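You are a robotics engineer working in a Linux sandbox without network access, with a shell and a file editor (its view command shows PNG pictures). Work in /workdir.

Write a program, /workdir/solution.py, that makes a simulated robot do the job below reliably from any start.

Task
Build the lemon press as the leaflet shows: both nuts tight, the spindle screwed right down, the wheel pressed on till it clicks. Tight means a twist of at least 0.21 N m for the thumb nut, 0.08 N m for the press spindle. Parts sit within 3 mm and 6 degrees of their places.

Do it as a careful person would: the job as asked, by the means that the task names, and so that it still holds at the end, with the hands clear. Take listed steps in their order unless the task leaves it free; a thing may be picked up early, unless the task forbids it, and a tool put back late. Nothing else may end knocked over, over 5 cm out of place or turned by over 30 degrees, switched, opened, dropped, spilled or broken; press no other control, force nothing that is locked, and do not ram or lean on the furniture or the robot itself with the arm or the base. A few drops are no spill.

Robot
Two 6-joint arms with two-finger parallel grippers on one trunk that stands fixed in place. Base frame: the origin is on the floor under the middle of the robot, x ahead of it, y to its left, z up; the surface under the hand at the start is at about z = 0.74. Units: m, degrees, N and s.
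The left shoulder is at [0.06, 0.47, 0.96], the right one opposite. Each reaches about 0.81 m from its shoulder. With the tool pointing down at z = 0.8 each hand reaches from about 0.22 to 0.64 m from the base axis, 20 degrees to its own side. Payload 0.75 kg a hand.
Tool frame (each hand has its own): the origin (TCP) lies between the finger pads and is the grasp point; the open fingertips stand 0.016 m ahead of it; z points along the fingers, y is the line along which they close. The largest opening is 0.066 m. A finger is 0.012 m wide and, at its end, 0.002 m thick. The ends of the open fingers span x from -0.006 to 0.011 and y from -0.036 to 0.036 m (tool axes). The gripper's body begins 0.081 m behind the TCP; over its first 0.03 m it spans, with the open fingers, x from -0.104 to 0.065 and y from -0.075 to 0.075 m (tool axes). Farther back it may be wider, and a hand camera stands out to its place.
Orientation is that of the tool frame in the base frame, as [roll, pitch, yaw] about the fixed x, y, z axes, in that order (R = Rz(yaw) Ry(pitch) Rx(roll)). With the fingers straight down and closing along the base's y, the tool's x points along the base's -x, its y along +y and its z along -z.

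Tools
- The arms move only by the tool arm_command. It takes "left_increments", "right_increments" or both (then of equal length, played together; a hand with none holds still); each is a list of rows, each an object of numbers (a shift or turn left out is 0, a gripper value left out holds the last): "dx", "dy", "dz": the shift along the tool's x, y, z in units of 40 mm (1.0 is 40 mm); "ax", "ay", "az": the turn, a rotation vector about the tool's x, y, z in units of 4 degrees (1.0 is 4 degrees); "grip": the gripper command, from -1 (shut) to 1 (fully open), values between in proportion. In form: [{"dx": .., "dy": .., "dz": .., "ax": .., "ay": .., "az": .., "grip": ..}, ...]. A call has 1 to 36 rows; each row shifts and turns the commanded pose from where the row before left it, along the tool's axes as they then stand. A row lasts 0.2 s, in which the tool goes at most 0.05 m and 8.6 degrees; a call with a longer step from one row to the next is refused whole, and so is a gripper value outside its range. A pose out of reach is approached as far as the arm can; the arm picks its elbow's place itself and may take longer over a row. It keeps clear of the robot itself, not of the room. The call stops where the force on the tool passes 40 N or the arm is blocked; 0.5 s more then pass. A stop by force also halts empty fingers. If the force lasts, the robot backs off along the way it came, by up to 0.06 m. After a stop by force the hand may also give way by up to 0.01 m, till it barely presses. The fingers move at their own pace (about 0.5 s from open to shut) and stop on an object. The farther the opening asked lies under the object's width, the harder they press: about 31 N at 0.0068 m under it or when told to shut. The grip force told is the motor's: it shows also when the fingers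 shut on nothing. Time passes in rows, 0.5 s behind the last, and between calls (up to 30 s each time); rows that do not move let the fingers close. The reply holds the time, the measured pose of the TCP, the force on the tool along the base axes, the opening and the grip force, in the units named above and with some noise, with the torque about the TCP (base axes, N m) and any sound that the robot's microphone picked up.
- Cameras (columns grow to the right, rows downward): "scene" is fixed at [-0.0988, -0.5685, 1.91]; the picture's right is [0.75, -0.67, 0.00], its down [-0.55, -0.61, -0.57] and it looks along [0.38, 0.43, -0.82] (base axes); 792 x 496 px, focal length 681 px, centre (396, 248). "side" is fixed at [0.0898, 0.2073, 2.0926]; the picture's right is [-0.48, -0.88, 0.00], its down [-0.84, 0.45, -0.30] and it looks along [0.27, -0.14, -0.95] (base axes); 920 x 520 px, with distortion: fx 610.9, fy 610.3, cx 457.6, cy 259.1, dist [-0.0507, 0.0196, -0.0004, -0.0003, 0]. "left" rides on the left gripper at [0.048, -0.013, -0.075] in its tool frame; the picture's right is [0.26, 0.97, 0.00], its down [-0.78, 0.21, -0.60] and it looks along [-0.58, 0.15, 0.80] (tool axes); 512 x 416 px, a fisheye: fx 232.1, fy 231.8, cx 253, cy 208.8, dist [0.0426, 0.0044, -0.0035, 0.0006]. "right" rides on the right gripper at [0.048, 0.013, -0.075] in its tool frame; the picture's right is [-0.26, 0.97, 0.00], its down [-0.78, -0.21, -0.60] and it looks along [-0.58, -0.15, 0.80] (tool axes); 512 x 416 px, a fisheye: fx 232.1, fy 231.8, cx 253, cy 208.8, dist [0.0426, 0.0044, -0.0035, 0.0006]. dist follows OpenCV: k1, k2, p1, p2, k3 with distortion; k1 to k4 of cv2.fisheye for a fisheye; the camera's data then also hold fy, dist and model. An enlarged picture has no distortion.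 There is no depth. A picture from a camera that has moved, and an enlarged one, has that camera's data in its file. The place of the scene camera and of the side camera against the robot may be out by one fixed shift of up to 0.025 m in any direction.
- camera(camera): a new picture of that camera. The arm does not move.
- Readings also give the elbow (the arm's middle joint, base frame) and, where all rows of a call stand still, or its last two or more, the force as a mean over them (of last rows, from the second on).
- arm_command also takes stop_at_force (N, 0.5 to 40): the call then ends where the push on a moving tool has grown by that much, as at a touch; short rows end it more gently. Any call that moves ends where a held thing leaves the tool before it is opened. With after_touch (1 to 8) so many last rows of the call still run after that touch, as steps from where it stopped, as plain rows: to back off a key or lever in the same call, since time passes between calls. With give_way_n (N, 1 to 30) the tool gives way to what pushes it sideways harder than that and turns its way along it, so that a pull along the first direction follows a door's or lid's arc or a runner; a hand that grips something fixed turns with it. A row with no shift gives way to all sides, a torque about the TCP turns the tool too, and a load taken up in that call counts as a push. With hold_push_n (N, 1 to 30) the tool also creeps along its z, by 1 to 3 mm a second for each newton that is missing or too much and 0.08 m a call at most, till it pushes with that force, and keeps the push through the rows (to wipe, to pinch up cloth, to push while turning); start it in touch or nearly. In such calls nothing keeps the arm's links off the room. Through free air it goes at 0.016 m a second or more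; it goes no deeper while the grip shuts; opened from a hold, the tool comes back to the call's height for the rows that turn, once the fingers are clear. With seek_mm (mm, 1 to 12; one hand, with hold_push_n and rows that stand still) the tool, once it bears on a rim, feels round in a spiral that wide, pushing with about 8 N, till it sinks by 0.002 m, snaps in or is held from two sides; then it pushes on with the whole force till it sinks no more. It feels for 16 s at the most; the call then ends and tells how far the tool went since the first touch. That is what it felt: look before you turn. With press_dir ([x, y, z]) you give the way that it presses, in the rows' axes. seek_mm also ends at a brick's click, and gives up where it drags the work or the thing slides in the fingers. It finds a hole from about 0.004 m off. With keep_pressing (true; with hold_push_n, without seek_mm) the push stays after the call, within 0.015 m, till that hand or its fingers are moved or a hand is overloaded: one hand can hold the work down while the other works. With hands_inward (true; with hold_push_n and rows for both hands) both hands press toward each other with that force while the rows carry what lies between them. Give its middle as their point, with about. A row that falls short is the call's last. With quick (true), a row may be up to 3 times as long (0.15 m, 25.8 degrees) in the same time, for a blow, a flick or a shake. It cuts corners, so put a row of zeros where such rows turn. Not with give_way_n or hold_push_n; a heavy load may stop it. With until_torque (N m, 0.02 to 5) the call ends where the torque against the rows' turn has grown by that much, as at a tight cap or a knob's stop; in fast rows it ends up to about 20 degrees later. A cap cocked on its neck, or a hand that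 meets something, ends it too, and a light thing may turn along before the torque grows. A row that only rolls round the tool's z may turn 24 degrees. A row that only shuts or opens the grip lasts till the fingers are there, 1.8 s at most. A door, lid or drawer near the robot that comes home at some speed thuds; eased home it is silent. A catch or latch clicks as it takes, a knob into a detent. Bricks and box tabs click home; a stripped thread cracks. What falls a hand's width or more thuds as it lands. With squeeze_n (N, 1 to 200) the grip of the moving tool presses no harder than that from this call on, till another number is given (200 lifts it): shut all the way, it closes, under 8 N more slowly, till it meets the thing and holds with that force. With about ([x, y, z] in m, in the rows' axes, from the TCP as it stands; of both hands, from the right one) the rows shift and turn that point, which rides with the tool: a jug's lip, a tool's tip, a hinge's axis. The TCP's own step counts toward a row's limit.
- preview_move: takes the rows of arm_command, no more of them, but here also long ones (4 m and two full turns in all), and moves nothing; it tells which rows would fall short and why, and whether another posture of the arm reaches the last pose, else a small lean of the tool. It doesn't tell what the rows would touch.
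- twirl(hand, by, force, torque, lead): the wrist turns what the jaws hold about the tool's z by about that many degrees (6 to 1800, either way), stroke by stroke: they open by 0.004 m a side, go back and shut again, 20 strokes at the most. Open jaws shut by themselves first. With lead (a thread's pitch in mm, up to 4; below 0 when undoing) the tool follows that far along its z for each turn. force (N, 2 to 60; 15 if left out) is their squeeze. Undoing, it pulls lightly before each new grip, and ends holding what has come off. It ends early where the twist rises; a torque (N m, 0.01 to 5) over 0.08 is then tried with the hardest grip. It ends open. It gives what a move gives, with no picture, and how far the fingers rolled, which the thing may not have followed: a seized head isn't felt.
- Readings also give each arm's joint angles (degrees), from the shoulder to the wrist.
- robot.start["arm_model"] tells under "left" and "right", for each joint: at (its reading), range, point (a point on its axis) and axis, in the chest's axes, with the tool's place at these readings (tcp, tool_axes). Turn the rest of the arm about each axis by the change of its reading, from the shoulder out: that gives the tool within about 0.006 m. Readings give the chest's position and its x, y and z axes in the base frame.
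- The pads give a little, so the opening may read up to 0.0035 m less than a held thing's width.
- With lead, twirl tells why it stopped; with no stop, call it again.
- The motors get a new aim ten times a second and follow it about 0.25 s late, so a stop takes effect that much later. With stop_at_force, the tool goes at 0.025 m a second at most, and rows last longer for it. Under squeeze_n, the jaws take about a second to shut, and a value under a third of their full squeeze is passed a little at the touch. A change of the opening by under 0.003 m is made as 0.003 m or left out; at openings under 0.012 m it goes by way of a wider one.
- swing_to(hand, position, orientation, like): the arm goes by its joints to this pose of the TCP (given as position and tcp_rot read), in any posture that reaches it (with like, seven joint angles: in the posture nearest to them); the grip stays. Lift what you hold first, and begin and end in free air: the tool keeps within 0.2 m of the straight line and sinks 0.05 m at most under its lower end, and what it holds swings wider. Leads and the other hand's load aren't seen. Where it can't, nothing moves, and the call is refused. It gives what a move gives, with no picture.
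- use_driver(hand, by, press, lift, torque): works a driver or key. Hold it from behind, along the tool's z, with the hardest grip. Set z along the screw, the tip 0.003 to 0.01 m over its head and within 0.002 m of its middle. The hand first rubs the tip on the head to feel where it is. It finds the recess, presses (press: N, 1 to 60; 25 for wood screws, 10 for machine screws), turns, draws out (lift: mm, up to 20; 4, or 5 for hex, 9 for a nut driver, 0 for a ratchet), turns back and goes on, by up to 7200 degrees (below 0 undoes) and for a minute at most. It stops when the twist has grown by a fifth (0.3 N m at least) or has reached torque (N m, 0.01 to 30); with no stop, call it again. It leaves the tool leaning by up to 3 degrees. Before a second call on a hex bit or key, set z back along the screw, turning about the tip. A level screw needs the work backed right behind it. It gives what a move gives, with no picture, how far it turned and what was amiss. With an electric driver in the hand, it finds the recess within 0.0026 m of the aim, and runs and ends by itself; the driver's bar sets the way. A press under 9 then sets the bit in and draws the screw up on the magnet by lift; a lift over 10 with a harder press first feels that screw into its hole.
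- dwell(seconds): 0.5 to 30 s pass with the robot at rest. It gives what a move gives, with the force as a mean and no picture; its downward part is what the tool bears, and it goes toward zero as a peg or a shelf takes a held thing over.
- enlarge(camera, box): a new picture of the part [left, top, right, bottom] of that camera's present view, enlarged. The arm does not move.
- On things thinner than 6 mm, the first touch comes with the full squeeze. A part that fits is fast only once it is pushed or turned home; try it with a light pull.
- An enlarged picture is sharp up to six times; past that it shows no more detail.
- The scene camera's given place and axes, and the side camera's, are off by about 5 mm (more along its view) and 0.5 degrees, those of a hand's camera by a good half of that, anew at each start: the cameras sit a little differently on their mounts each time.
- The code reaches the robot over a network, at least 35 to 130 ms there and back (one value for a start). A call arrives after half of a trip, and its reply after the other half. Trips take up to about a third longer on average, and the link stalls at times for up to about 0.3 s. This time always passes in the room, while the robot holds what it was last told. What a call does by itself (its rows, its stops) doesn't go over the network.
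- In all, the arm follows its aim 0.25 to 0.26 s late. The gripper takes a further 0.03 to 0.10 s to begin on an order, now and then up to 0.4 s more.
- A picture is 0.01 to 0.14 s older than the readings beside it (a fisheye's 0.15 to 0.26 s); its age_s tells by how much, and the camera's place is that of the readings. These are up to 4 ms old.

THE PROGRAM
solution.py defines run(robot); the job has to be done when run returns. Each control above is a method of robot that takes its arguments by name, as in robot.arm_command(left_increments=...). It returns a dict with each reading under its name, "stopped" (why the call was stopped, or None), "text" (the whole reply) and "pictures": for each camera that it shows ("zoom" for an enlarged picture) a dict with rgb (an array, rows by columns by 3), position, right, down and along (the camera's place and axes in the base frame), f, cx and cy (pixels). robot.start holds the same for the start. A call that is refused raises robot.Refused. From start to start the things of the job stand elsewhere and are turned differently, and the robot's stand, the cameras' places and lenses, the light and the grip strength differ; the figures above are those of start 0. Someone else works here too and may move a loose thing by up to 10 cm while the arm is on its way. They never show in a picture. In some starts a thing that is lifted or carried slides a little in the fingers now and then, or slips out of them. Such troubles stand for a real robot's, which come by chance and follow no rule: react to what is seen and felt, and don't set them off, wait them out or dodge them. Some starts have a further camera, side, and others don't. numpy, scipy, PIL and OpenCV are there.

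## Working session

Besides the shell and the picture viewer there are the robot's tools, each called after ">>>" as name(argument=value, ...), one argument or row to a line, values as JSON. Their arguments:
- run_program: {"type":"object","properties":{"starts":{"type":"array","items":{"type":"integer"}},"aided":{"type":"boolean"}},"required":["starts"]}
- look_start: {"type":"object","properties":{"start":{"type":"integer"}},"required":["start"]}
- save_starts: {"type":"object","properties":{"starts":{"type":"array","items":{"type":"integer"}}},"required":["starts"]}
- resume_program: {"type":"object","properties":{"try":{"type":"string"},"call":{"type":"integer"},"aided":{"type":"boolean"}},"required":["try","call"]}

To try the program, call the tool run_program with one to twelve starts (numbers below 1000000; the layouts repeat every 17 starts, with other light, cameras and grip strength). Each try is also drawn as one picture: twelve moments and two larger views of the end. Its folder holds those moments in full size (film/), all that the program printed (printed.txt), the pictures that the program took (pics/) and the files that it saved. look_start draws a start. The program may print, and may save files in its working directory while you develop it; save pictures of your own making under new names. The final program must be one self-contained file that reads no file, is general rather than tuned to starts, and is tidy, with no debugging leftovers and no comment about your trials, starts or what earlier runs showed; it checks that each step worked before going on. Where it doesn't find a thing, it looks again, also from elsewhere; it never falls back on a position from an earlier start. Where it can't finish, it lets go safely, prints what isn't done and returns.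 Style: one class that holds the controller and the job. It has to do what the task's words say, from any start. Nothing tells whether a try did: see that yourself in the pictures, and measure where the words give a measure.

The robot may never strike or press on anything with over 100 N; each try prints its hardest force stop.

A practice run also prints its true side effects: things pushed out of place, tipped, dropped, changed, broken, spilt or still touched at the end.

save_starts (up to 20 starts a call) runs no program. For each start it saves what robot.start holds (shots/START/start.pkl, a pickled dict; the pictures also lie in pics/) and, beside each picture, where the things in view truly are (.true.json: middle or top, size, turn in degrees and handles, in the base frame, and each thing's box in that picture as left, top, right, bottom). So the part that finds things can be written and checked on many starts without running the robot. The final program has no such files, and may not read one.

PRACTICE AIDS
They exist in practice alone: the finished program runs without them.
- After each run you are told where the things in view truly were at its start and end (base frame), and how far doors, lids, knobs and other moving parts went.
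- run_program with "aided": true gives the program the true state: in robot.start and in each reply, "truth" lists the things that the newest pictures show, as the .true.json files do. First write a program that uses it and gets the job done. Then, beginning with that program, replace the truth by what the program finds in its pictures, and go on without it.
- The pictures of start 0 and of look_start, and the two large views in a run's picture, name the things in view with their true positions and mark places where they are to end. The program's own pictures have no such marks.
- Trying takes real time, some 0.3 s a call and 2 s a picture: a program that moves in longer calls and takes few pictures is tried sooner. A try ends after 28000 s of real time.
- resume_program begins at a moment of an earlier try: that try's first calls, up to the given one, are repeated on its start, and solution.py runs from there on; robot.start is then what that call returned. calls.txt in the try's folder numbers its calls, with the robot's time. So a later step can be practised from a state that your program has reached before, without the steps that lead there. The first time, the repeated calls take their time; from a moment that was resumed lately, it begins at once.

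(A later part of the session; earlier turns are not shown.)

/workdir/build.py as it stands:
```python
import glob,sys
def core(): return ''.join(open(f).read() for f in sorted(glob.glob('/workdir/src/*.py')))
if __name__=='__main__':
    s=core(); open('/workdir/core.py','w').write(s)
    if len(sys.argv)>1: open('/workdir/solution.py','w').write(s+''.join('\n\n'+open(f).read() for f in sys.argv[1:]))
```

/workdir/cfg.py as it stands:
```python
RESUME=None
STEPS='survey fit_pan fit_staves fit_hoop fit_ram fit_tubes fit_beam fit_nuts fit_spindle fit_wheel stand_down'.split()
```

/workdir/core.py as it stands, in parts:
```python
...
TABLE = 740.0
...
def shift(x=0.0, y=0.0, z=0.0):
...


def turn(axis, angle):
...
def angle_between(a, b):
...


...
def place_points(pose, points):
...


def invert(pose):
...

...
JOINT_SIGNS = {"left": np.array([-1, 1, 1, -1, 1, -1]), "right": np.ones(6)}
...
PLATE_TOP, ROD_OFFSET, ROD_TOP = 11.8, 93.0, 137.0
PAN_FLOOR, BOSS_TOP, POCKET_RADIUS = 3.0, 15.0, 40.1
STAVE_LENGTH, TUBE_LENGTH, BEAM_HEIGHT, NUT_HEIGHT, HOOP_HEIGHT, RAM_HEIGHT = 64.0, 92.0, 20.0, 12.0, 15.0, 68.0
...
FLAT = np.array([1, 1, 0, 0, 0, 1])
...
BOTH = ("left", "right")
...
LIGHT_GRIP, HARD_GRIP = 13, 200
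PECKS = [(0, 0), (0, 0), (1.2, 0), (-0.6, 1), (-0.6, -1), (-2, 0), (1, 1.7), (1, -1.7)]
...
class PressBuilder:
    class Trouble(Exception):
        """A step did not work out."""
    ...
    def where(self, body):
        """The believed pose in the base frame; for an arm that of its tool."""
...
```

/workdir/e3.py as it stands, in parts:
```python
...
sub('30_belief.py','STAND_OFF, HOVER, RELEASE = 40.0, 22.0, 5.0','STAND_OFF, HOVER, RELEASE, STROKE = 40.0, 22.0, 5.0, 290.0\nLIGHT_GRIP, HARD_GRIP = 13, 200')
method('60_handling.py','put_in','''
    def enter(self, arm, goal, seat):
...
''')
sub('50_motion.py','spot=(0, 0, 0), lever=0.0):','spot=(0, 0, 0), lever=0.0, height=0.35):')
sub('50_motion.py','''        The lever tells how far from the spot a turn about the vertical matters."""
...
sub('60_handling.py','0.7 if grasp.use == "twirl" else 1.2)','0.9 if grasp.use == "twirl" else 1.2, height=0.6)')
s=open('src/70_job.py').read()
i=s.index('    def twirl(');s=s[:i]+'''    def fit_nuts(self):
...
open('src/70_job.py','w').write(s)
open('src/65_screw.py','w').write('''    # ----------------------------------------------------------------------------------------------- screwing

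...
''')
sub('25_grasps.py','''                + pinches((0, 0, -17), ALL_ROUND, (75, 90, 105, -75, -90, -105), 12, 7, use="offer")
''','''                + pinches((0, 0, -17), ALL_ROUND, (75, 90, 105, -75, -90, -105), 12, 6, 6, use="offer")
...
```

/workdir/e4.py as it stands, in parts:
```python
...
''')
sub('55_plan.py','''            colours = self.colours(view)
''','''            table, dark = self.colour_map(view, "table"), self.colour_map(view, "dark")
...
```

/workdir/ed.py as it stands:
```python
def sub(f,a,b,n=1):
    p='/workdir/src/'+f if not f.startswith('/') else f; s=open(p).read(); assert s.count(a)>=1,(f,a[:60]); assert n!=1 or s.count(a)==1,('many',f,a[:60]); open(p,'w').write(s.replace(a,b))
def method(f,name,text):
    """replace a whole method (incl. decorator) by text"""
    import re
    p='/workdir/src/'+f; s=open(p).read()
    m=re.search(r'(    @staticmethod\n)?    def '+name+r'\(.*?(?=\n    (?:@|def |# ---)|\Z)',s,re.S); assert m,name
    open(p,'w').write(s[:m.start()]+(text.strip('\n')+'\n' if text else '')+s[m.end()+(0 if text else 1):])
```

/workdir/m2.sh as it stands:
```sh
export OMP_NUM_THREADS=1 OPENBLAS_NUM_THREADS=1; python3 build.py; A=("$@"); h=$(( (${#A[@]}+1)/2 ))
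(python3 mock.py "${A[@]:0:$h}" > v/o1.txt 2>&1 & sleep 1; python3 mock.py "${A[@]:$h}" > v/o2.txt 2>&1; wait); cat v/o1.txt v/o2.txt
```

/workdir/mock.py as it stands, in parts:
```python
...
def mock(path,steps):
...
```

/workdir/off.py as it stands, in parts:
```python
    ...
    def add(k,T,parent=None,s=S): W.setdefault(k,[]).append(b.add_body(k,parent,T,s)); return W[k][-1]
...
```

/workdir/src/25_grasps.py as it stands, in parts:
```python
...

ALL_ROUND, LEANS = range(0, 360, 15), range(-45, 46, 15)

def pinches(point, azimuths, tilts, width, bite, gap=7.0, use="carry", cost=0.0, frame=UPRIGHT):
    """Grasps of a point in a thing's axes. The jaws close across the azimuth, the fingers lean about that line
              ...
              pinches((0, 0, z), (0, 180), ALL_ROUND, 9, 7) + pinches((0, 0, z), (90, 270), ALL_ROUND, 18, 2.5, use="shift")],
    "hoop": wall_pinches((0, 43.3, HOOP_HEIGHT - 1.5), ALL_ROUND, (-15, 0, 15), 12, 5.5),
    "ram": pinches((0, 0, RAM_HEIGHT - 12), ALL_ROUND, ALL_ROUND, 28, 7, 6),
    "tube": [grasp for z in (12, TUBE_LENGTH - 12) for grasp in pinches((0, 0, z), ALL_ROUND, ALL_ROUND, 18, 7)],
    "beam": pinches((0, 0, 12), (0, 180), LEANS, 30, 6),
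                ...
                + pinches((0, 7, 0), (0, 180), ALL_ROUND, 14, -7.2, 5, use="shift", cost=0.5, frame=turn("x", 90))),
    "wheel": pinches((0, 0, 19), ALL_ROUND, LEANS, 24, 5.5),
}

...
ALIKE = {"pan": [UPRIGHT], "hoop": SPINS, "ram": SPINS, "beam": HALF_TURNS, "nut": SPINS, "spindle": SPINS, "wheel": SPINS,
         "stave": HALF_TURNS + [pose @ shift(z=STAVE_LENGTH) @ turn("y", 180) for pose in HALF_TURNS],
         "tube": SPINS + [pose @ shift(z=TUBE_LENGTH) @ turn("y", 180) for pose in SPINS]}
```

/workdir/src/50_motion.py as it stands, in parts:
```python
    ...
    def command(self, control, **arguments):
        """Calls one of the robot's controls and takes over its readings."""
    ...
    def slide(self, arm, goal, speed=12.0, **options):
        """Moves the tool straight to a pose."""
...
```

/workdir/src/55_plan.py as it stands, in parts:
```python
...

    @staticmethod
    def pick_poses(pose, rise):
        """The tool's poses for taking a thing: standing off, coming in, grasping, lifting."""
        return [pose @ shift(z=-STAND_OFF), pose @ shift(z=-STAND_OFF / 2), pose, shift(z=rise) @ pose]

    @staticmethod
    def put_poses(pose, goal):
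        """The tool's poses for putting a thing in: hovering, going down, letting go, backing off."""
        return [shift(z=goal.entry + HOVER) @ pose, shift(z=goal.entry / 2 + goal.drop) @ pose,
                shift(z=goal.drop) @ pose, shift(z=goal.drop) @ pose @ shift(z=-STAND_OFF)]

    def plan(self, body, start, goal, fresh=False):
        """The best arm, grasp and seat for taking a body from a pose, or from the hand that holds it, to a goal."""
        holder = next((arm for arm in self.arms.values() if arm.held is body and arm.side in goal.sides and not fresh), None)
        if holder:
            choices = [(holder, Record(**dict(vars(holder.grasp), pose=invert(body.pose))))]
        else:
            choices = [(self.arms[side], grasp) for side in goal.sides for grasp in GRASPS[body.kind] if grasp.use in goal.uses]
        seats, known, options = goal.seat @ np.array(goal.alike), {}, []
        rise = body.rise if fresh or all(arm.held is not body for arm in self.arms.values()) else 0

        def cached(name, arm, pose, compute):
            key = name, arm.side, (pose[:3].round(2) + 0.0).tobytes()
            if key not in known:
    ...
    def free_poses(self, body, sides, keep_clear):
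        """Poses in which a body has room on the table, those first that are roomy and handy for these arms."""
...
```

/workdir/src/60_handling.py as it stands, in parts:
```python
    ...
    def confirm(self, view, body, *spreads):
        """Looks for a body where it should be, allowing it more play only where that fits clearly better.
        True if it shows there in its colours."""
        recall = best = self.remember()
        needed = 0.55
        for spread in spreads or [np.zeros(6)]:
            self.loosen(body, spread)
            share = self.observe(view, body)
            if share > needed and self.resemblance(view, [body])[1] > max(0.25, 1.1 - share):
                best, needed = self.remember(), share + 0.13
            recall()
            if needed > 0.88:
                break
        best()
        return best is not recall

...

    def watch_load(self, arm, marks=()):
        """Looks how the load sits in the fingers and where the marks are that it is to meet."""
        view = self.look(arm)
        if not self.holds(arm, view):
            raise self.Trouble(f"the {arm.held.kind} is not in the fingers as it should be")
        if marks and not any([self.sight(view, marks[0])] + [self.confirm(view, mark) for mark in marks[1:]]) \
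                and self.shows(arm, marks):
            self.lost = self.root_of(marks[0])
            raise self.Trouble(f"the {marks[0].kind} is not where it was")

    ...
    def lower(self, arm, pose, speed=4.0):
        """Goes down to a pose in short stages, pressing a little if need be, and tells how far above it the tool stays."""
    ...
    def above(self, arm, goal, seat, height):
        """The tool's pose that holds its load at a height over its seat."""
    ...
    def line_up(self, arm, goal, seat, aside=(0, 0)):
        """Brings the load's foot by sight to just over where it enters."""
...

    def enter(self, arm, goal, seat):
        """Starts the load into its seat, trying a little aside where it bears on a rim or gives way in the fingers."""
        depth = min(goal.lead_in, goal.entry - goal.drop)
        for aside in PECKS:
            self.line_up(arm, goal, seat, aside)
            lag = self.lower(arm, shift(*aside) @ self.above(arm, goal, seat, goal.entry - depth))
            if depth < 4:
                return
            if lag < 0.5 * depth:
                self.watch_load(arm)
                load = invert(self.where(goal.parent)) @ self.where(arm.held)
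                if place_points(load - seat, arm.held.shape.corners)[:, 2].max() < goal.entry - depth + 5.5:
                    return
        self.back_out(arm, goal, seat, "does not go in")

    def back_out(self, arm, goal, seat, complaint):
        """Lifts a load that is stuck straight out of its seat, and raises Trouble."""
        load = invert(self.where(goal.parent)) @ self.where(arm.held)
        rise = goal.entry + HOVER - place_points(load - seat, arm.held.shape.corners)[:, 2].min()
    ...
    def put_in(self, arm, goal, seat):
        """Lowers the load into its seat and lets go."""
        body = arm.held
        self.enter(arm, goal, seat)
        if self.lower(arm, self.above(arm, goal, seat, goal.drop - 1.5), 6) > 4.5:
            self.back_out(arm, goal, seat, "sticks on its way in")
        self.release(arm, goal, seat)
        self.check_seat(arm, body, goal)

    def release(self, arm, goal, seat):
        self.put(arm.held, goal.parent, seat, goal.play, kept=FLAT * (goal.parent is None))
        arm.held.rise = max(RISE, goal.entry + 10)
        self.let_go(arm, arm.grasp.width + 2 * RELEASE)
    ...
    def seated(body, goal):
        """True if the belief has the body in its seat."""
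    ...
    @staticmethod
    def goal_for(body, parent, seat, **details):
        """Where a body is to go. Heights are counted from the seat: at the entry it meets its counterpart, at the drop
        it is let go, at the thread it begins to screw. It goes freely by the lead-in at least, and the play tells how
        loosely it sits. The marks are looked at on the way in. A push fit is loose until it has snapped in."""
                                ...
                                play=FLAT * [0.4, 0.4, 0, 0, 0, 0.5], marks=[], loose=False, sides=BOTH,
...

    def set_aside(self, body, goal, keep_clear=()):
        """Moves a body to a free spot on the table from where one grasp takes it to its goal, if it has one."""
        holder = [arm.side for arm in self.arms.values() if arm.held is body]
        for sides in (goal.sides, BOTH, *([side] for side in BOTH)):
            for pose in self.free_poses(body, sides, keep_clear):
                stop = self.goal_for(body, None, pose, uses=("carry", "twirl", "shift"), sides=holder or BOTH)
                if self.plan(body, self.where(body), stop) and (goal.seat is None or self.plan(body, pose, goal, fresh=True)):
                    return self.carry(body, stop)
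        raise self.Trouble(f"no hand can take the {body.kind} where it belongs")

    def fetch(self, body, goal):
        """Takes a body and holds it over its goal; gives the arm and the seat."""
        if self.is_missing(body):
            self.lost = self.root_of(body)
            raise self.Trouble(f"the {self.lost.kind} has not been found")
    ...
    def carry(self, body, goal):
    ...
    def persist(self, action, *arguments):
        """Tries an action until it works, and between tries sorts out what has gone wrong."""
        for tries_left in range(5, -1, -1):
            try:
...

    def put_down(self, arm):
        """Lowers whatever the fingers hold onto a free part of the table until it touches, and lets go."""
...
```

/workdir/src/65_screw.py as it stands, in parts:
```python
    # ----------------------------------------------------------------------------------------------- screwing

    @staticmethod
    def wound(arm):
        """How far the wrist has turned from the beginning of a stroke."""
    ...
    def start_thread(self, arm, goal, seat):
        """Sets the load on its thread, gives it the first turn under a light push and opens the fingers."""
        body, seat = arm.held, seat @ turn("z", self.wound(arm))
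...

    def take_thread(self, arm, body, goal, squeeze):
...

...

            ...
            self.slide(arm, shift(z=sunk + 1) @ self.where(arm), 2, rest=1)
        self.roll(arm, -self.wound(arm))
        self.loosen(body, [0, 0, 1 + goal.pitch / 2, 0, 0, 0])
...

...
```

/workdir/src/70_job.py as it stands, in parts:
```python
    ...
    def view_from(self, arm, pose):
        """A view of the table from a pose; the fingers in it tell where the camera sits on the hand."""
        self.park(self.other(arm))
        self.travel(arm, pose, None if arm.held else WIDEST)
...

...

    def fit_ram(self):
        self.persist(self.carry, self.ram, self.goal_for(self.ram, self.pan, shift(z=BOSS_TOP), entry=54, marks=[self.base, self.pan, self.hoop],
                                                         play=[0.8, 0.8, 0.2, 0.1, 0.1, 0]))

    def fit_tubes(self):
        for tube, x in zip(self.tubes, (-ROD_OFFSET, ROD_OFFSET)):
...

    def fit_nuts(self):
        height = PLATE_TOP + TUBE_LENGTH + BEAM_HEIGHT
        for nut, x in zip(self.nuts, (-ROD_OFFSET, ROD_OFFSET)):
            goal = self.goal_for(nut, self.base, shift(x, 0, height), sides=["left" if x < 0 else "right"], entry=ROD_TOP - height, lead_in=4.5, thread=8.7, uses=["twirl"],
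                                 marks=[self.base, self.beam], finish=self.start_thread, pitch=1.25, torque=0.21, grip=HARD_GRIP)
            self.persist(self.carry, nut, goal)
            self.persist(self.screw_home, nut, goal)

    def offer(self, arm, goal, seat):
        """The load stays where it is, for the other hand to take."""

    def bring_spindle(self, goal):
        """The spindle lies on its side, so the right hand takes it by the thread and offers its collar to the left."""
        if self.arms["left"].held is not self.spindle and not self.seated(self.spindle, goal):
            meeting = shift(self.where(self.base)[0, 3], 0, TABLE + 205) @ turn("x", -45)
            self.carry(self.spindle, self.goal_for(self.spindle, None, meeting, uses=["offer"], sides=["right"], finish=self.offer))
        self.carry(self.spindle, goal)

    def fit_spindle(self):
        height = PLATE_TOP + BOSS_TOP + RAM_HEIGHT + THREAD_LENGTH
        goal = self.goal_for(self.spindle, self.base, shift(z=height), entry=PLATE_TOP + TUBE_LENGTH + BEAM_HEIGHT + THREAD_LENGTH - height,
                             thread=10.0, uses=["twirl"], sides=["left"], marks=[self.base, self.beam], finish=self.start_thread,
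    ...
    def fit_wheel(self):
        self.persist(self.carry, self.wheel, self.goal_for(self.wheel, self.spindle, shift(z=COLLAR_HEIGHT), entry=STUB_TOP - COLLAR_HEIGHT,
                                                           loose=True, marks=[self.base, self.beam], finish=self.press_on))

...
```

```bash
cd /workdir; cat > e1.py <<'E'
from ed import *
method('50_motion.py','roll','''
    def roll(self, arm, degrees, pace=23.0, rest=0, **options):
        """Turns the wrist alone, clockwise as the tool looks; the pace is the most degrees in a row."""
        count = int(abs(degrees) / pace) + 1
        rows = [{"az": degrees / count / 4}] * count + [{"az": 0.0}] * rest
        arm.aim = arm.aim + np.eye(6)[5] * degrees * JOINT_SIGNS[arm.side]
        return self.command(self.robot.arm_command, **options, **{arm.side + "_increments": rows})
''')
sub('65_screw.py','self.roll(arm, -self.wound(arm))','self.roll(arm, -self.wound(arm), rest=2)')
sub('65_screw.py','''        """Sets the load on its thread, gives it the first turn under a light push and opens the fingers."""''',
 '''        """Works the load down to its thread, gives it the first turn under a light push and opens the fingers."""''')
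sub('65_screw.py','''        self.enter(arm, goal, seat)
''','''        self.enter(arm, goal, seat)
        for height in np.arange(goal.entry - goal.lead_in - 3.5, goal.thread + 4, -3.5):
            stage = self.above(arm, goal, seat, height)
            self.slide(arm, stage, 3)
            self.roll(arm, 60)
            self.roll(arm, -60)
            if self.where(arm)[2, 3] > stage[2, 3] + 4.5:
                self.back_out(arm, goal, seat, "sticks in its hole")
''')
sub('65_screw.py','''
    # ----------------------------------------------------------------------------------------------- screwing''','''
    # ----------------------------------------------------------------------------------------------- screwing''')
sub('60_handling.py','max(0.25, 1.1 - share)','max(0.15, 1.1 - share)')
sub('60_handling.py','''    def watch_load(self''','''    @staticmethod
    def is_askew(arm):
        """True if the load has turned so far in the fingers that it has to be taken anew."""
        return angle_between(arm.held.pose[:3, 2], arm.grasp.pose[2, :3]) > (6 if arm.grasp.use == "twirl" else 12)

    def watch_load(self''')
method('60_handling.py','enter','''
    def enter(self, arm, goal, seat):
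        """Starts the load into its seat, trying a little aside where it bears on a rim or gives way in the fingers."""
        depth = min(goal.lead_in, goal.entry - goal.drop)
        for aside in itertools.islice(goal.pecks, len(PECKS)):
            self.line_up(arm, goal, seat, aside)
            if goal.parent and self.is_askew(arm):
                self.back_out(arm, goal, seat, "has turned in the fingers")
            lag = self.lower(arm, shift(*aside) @ self.above(arm, goal, seat, goal.entry - depth))
            if depth < 4:
                return
            if lag < 0.5 * depth:
                self.watch_load(arm)
                load = invert(self.where(goal.parent)) @ self.where(arm.held)
                if place_points(load - seat, arm.held.shape.corners)[:, 2].max() < goal.entry - depth + goal.slack:
                    return
        self.back_out(arm, goal, seat, "does not go in")
''')
method('60_handling.py','goal_for','''
    @staticmethod
    def goal_for(body, parent, seat, **details):
        """Where a body is to go. Heights are counted from the seat: at the entry it meets its counterpart, at the drop
        it is let go, at the thread it begins to screw. It goes freely by the lead-in at least, and has caught on
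        something if a corner stays behind by more than the slack. The play tells how loosely it sits. The marks are
        looked at on the way in. A push fit is loose until it has snapped in."""
        return Record(**{**dict(parent=parent, seat=seat, alike=ALIKE[body.kind], entry=0.0, drop=0.0, thread=0.0,
                                lead_in=7.0, slack=5.5, play=FLAT * [0.4, 0.4, 0, 0, 0, 0.5], marks=[], loose=False,
                                sides=BOTH, uses=("carry", "twirl"), pecks=itertools.cycle(PECKS), finish=None), **details})
''')
method('60_handling.py','set_aside','''
    def set_aside(self, body, goal, keep_clear=()):
        """Moves a body to a free spot on the table from where one grasp takes it to its goal, if it has one."""
        holders = [arm for arm in self.arms.values() if arm.held is body]
        for sides in (goal.sides, BOTH, *([side] for side in BOTH)):
            for pose in self.free_poses(body, sides, keep_clear):
                stop = self.goal_for(body, None, pose, uses=("carry", "twirl", "shift"), sides=[arm.side for arm in holders] or BOTH)
                if self.plan(body, self.where(body), stop) and (goal.seat is None or self.plan(body, pose, goal, fresh=True)):
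                    return self.carry(body, stop)
        for arm in holders:
            self.lost = body
            self.put_down(arm)
        raise self.Trouble(f"no hand can take the {body.kind} where it belongs")
''')
sub('60_handling.py','range(5, -1, -1)','range(8, -1, -1)')
sub('55_plan.py','''        if holder:
            choices =''','''        if holder and goal.parent and (holder.grasp.use not in goal.uses or self.is_askew(holder)):
            return None
        if holder:
            choices =''')
sub('25_grasps.py','''    "ram": pinches((0, 0, RAM_HEIGHT - 12), ALL_ROUND, ALL_ROUND, 28, 7, 6),
''','''    "ram": (pinches((0, 0, RAM_HEIGHT - 12), ALL_ROUND, STEEP, 28, 7, 6)
            + pinches((0, 0, RAM_HEIGHT - 12), ALL_ROUND, range(30, 331, 15), 28, 7, 6, use="shift")),
''')
sub('25_grasps.py','''    "wheel": pinches((0, 0, 19), ALL_ROUND, LEANS, 24, 5.5),
''','''    "wheel": pinches((0, 0, 19), ALL_ROUND, STEEP, 24, 5.5) + pinches((0, 0, 19), ALL_ROUND, (-45, -30, 30, 45), 24, 5.5, use="shift"),
''')
sub('25_grasps.py','ALL_ROUND, LEANS = range(0, 360, 15), range(-45, 46, 15)','ALL_ROUND, LEANS, STEEP = range(0, 360, 15), range(-45, 46, 15), (-15, 0, 15)')
sub('25_grasps.py','ALL_ROUND, (-15, 0, 15), 12, 5.5)','ALL_ROUND, STEEP, 12, 5.5)')
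method('70_job.py','fit_ram','''
    def fit_ram(self):
        self.persist(self.carry, self.ram, self.goal_for(self.ram, self.pan, shift(z=BOSS_TOP), entry=54, slack=2.8,
                                                         marks=[self.base, self.pan, self.hoop], play=[0.8, 0.8, 0.2, 0.1, 0.1, 0]))
''')
method('70_job.py','fit_nuts','''
    def fit_nuts(self):
        height = PLATE_TOP + TUBE_LENGTH + BEAM_HEIGHT
        for nut, x, side in zip(self.nuts, (-ROD_OFFSET, ROD_OFFSET), BOTH):
            goal = self.goal_for(nut, self.base, shift(x, 0, height), entry=ROD_TOP - height, lead_in=4.5, thread=8.7,
                                 uses=["twirl"], sides=[side], marks=[self.base, self.beam], finish=self.start_thread,
                                 pitch=1.25, torque=0.21, grip=HARD_GRIP)
            self.persist(self.carry, nut, goal)
            self.persist(self.screw_home, nut, goal)
''')
method('70_job.py','bring_spindle','''
    def bring_spindle(self, goal):
        """The spindle lies on its side, so the right hand takes it by the thread and offers its collar to the left.
        If it sits askew in the left hand, that hands it back first."""
        left, meeting = self.arms["left"], shift(self.where(self.base)[0, 3], 0, TABLE + 205) @ turn("x", -45)
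        if not self.seated(self.spindle, goal) and (left.held is not self.spindle or self.is_askew(left)):
            for side in BOTH if left.held is self.spindle else ["right"]:
                self.carry(self.spindle, self.goal_for(self.spindle, None, meeting, uses=["offer"], sides=[side], finish=self.offer))
        self.carry(self.spindle, goal)
''')
sub('70_job.py','loose=True, marks=[self.base, self.beam], finish','loose=True, marks=[self.base, self.beam, self.spindle], finish')
E
python3 e1.py; tail -3 src/60_handling.py | cat -A | tail -3 | cut -c1-60; head -3 src/65_screw.py; ls lay; bash m2.sh lay/{0,1,2,3,4,5,6,7,8,10,12,14,15,16}.pkl
```

```text
        if self.lost:$
            self.search(self.lost)$
            self.lost = None$
    # ----------------------------------------------------------------------------------------------- screwing

    @staticmethod
0.pkl
1.pkl
10.pkl
12.pkl
14.pkl
15.pkl
16.pkl
2.pkl
3.pkl
4.pkl
5.pkl
6.pkl
7.pkl
8.pkl
0.pkl t554 looks162 cpu39 nutL0>0t nutR0>0t panR15>15 BASE(368,32,-90;front 278) sssssssssshoopL0>0 ramL0>0 tubeR45>45 tubeR15>15 beamR15>15 nutL0>0 nutR0>0 spindleR1 spindleL45>0 wheelR15>15
1.pkl t632 looks174 cpu51 nutL0>0t nutR15>15t panR0>0 BASE(338,14,-90;front 246) sssssssssshoopL0>0 ramL0>0 tubeR30>30 tubeR15>15 beamR0>0 nutL0>0 nutR0>0 spindleR32>13t spindleR1 spindleL45>0 wheelR15>15
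2.pkl t553 looks162 cpu37 nutL0>0t nutR0>0t panR15>15 BASE(332,56,-90;front 238) sssssssssshoopL0>0 ramL15>15 tubeR45>45 tubeR15>15 beamR15>15 nutL0>0 nutR0>0 spindleR1 spindleL45>0 wheelR15>15
3.pkl t556 looks162 cpu39 nutL0>0t nutR0>0t panR0>0 BASE(326,8,-90;front 230) sssssssssshoopL0>0 ramL0>0 tubeR30>30 tubeR30>30 beamR0>0 nutL0>0 nutR0>0 spindleR15 spindleL45>0 wheelR0>0
4.pkl t605 looks174 cpu41 nutL0>0t nutR0>0t panR0>0t panR15>15 BASE(380,44,-90;front 286) sssssssssshoopL0>0 ramL0>0 tubeR45>45 tubeR30>30 beamR15>15 nutL0>0 nutR0>0 spindleR1 spindleL45>0 wheelR15>15
5.pkl t552 looks162 cpu36 nutL0>0t nutR0>0t panR15>15 BASE(338,26,-90;front 246) sssssssssshoopL0>0 ramL0>0 tubeR30>30 tubeR30>30 beamR15>15 nutL0>0 nutR0>0 spindleR3 spindleL45>0 wheelR15>15
6.pkl t555 looks162 cpu40 nutL0>0t nutR0>0t panR0>0 BASE(350,-16,-90;front 286) staveL15>15 staveL15>15 sssssstaveL15>15 staveL30>30 staveL15>15 hoopL0>0 ramL15>15 tubeR30>30 tubeR15>15 beamR0>0 nutL0>0 nutR0>0 spindleR1 spindleL45>0 wheelR0>0
7.pkl t559 looks162 cpu34 nutL0>0t nutR0>0t panR0>0 BASE(374,38,-90;front 286) sssssssssshoopL0>0 ramL15>15 tubeR45>45 tubeR30>30 beamR15>15 nutL0>0 nutR0>0 spindleR1 spindleL45>0 wheelR15>15
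8.pkl t636 looks174 cpu56 nutL0>0t nutR15>15t panL0>0 BASE(326,8,-90;front 230) sssssssssshoopL0>0 ramL0>0 tubeR30>30 tubeR30>30 beamR0>0 nutL0>0 nutR0>0 spindleR6>16t spindleR1 spindleL45>0 wheelR15>15
10.pkl t588 looks168 cpu41 nutL15>15t nutR0>0t panR0>0 BASE(326,8,-90;front 230) sssssssssshoopL0>0 ramL30>30 tubeR30>30 tubeR0>0 beamR0>0 nutL0>0 nutR0>0 spindleR18>9t spindleR1 spindleL45>0 wheelR15>15
12.pkl t550 looks162 cpu40 nutL0>0t nutR0>0t panR15>15 BASE(332,14,-90;front 238) sssssssssshoopL0>0 ramL0>0 tubeR30>30 tubeR30>30 beamR0>0 nutL0>0 nutR0>0 spindleR1 spindleL45>0 wheelR15>15
14.pkl t578 looks168 cpu38 nutL0>0t nutR0>0t panR15>15 BASE(332,38,-90;front 238) sssssssssshoopL0>0 ramL15>15 tubeR30>30 tubeR15>15 beamR15>15 nutL0>0 nutR0>0 spindleR39>39t spindleR1 spindleL45>0 wheelR15>15
15.pkl t561 looks162 cpu41 nutL0>0t nutR0>0t panR0>0 BASE(326,-4,-90;front 238) sssssssssshoopL0>0 ramL0>0 tubeR30>30 tubeR30>30 beamR0>0 nutL0>0 nutR0>0 spindleR1 spindleL45>0 wheelR0>0
16.pkl t629 looks174 cpu49 nutL0>0t nutR0>0t panR0>0 BASE(332,14,-90;front 238) sssssssssshoopL0>0 ramL0>0 tubeR30>30 tubeR15>15 beamR0>0 nutL0>0 nutR0>0 spindleR31>22t spindleR1 spindleL45>0 wheelR15>15Traceback (most recent call last):
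  File "/workdir/e1.py", line 23, in <module>
    sub('65_screw.py','''
    ~~~^^^^^^^^^^^^^^^^^^
        # ----------------------------------------------------------------------------------------------- screwing''','''
        ^^^^^^^^^^^^^^^^^^^^^^^^^^^^^^^^^^^^^^^^^^^^^^^^^^^^^^^^^^^^^^^^^^^^^^^^^^^^^^^^^^^^^^^^^^^^^^^^^^^^^^^^^^^^^^^^^
        # ----------------------------------------------------------------------------------------------- screwing''')
        ^^^^^^^^^^^^^^^^^^^^^^^^^^^^^^^^^^^^^^^^^^^^^^^^^^^^^^^^^^^^^^^^^^^^^^^^^^^^^^^^^^^^^^^^^^^^^^^^^^^^^^^^^^^^^^
  File "/workdir/ed.py", line 2, in sub
    p='/workdir/src/'+f if not f.startswith('/') else f; s=open(p).read(); assert s.count(a)>=1,(f,a[:60]); assert n!=1 or s.count(a)==1,('many',f,a[:60]); open(p,'w').write(s.replace(a,b))
                                                                                  ^^^^^^^^^^^^^
AssertionError: ('65_screw.py', '\n    # -----------------------------------------------------')
```

```bash
cd /workdir; python3 - <<'E'
s=open('e1.py').read()
i=s.index("sub('60_handling.py','max(0.25")
open('e2.py','w').write('from ed import *\n'+s[i:])
p='src/65_screw.py'; t=open(p).read(); open(p,'w').write('\n'+t)
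E
python3 e2.py && bash m2.sh lay/{0,1,2,3,4,5,6,7,8,10,12,14,15,16}.pkl | sed 's/.*hoopL0>0//'
```

```text
 ramL0>0 tubeR45>45 tubeR15>15 beamR15>15 nutL0>0 nutR0>0 spindleR1 spindleL45>0 wheelR15>15
 ramL0>0 tubeR30>30 tubeR15>15 beamR0>0 nutL0>0 nutR0>0 spindleR32>13t spindleR1 spindleL45>0 wheelR15>15
 ramL15>15 tubeR45>45 tubeR15>15 beamR15>15 nutL0>0 nutR0>0 spindleR1 spindleL45>0 wheelR15>15
 ramL0>0 tubeR30>30 tubeR30>30 beamR0>0 nutL0>0 nutR0>0 spindleR15 spindleL45>0 wheelR0>0
 ramL0>0 tubeR45>45 tubeR30>30 beamR15>15 nutL0>0 nutR0>0 spindleR1 spindleL45>0 wheelR15>15
 ramL0>0 tubeR30>30 tubeR30>30 beamR15>15 nutL0>0 nutR0>0 spindleR3 spindleL45>0 wheelR15>15
 ramL15>15 tubeR30>30 tubeR15>15 beamR0>0 nutL0>0 nutR0>0 spindleR1 spindleL45>0 wheelR0>0
 ramL15>15 tubeR45>45 tubeR30>30 beamR15>15 nutL0>0 nutR0>0 spindleR1 spindleL45>0 wheelR15>15
 ramL0>0 tubeR30>30 tubeR30>30 beamR0>0 nutL0>0 nutR0>0 spindleR6>16t spindleR1 spindleL45>0 wheelR15>15
 ramL15>15 tubeR30>30 tubeR0>0 beamR0>0 nutL0>0 nutR0>0 spindleR18>9t spindleR1 spindleL45>0 wheelR15>15
 ramL0>0 tubeR30>30 tubeR30>30 beamR0>0 nutL0>0 nutR0>0 spindleR1 spindleL45>0 wheelR15>15
 ramL15>15 tubeR30>30 tubeR15>15 beamR15>15 nutL0>0 nutR0>0 spindleR39>39t spindleR1 spindleL45>0 wheelR15>15
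 ramL0>0 tubeR30>30 tubeR30>30 beamR0>0 nutL0>0 nutR0>0 spindleR1 spindleL45>0 wheelR0>0
 ramL0>0 tubeR30>30 tubeR15>15 beamR0>0 nutL0>0 nutR0>0 spindleR31>22t spindleR1 spindleL45>0 wheelR15>15
```

```bash
cd /workdir; cat > t43.py <<'E'
from mock import *
import mock as M
class Slip(Mock):
    persist=PressBuilder.persist
    def line_up(s,arm,goal,seat,*a):
        super().line_up(arm,goal,seat,*a); seen=s.__dict__.setdefault('seen',set())
        if goal.parent and arm.held.kind not in seen:
            seen.add(arm.held.kind); arm.held.pose=shift(3,0,8)@turn('y',ANG)@shift(-3,0,-8)@arm.held.pose; s.note_.append('SLIP')
    def search(s,b): s.note_.append('SEARCH '+b.kind); raise RuntimeError
    def recover(s):
        s.note_.append('['+str(s.err)[4:40]+']'); super().recover()
    class Trouble(Exception):
        def __init__(e,m): Slip.err=m; super().__init__(m)
M.Mock=Slip; exec(open('cfg.py').read())
ANG=float(sys.argv[1])
for p in sys.argv[2:]:
    try: print(p,mock(p,STEPS[1:])[1],flush=True)
    except Exception as e: print(p,traceback.format_exc()[-600:])
E
export OMP_NUM_THREADS=1; (python3 t43.py 14 lay/0.pkl lay/6.pkl > v/o1.txt 2>&1 & python3 t43.py -14 lay/4.pkl lay/10.pkl > v/o2.txt 2>&1; wait); cat v/o1.txt v/o2.txt | sed 's/has turned in the fingers/turned/g'
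```

```text
lay/0.pkl  ^^^^^^^^^^^^^^^^^^^^^^^^^^^^^
  File "/workdir/core.py", line 1665, in persist
    self.recover()
    ~~~~~~~~~~~~^^
  File "/workdir/t43.py", line 11, in recover
    s.note_.append('['+str(s.err)[4:40]+']'); super().recover()
                                              ~~~~~~~~~~~~~~~^^
  File "/workdir/core.py", line 1692, in recover
    self.search(self.lost)
    ~~~~~~~~~~~^^^^^^^^^^^
  File "/workdir/t43.py", line 9, in search
    def search(s,b): s.note_.append('SEARCH '+b.kind); raise RuntimeError
                                                       ^^^^^^^^^^^^^^^^^^
RuntimeError

lay/6.pkl t822 looks245 cpu55 nutL0>0t nutR0>0t panR0>0 SLIP [pan turned]>14t panR0>0 BASE(350,-16,-90;front 286) staveL15>15 SLIP [stave turned]>29t staveL15>15 staveL15>15 sssssstaveL15>15 staveL30>30 staveL15>15 hoopL0>0 SLIP [hoop turned]>14t hoopL15>15 ramL15>15 SLIP [ram turned]>29t ramL15>15 tubeR30>30 SLIP [tube turned]>44t tubeR30>30 tubeR15>15 beamR0>0 SLIP [beam turned]>14t beamR0>0 nutL0>0 SLIP [nut turned]>14t nutL0>0 nutR0>0 spindleR1 spindleL45>0 SLIP [spindle turned] spindleR35 spindleL45>0 wheelR0>0 SLIP [wheel turned]>14t wheelR0>0
lay/4.pkl t877 looks257 cpu67 nutL0>0t nutR0>0t panR0>0t panR15>15 SLIP [pan turned]>1t panR15>15 BASE(380,44,-90;front 286) sSLIP [stave turned]>14t staveR15>15 ssssssssshoopL0>0 SLIP [hoop turned]>14t hoopL0>0 ramL0>0 SLIP [ram turned]>14t ramL0>0 tubeR45>45 SLIP [tube turned]>31t tubeL30>30 tubeR30>30 beamR15>15 SLIP [beam turned]>1t beamR15>15 nutL0>0 SLIP [nut turned]>14t nutL0>0 nutR0>0 spindleR1 spindleL45>0 SLIP [spindle turned] spindleR35 spindleL45>0 wheelR15>15 SLIP [wheel turned]>1t wheelR15>15
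lay/10.pkl t871 looks251 cpu73 nutL15>15t nutR0>0t panR0>0 SLIP [pan turned]>14t panR0>0 BASE(326,8,-90;front 230) sSLIP [stave turned]>14t staveR0>0 ssssssssshoopL0>0 SLIP [hoop turned]>14t hoopL0>0 ramL15>15 SLIP [ram turned]>29t ramR0>0 tubeR30>30 SLIP [tube turned]>16t tubeL30>30 tubeR0>0 beamR0>0 SLIP [beam turned]>14t beamR0>0 nutL0>0 SLIP [nut turned]>14t nutL0>0 nutR0>0 spindleR18>9t spindleR1 spindleL45>0 SLIP [spindle turned] spindleR35 spindleL45>0 wheelR15>15 SLIP [wheel turned]>29t wheelR0>0
```

```bash
cd /workdir; python3 - <<'E'
from ed import *
sub('60_handling.py','"twirl" else 12)','"twirl" else 20)')
sub('70_job.py','''        """A view of the table from a pose; the fingers in it tell where the camera sits on the hand."""
''','')
E
python3 build.py dev0.py dev1.py cfg.py; python3 -c "import ast;ast.parse(open('solution.py').read())"; free -m
```

```text
               total        used        free      shared  buff/cache   available
Mem:            3984         406        3380          13         438        3577
Swap:              0           0           0
```

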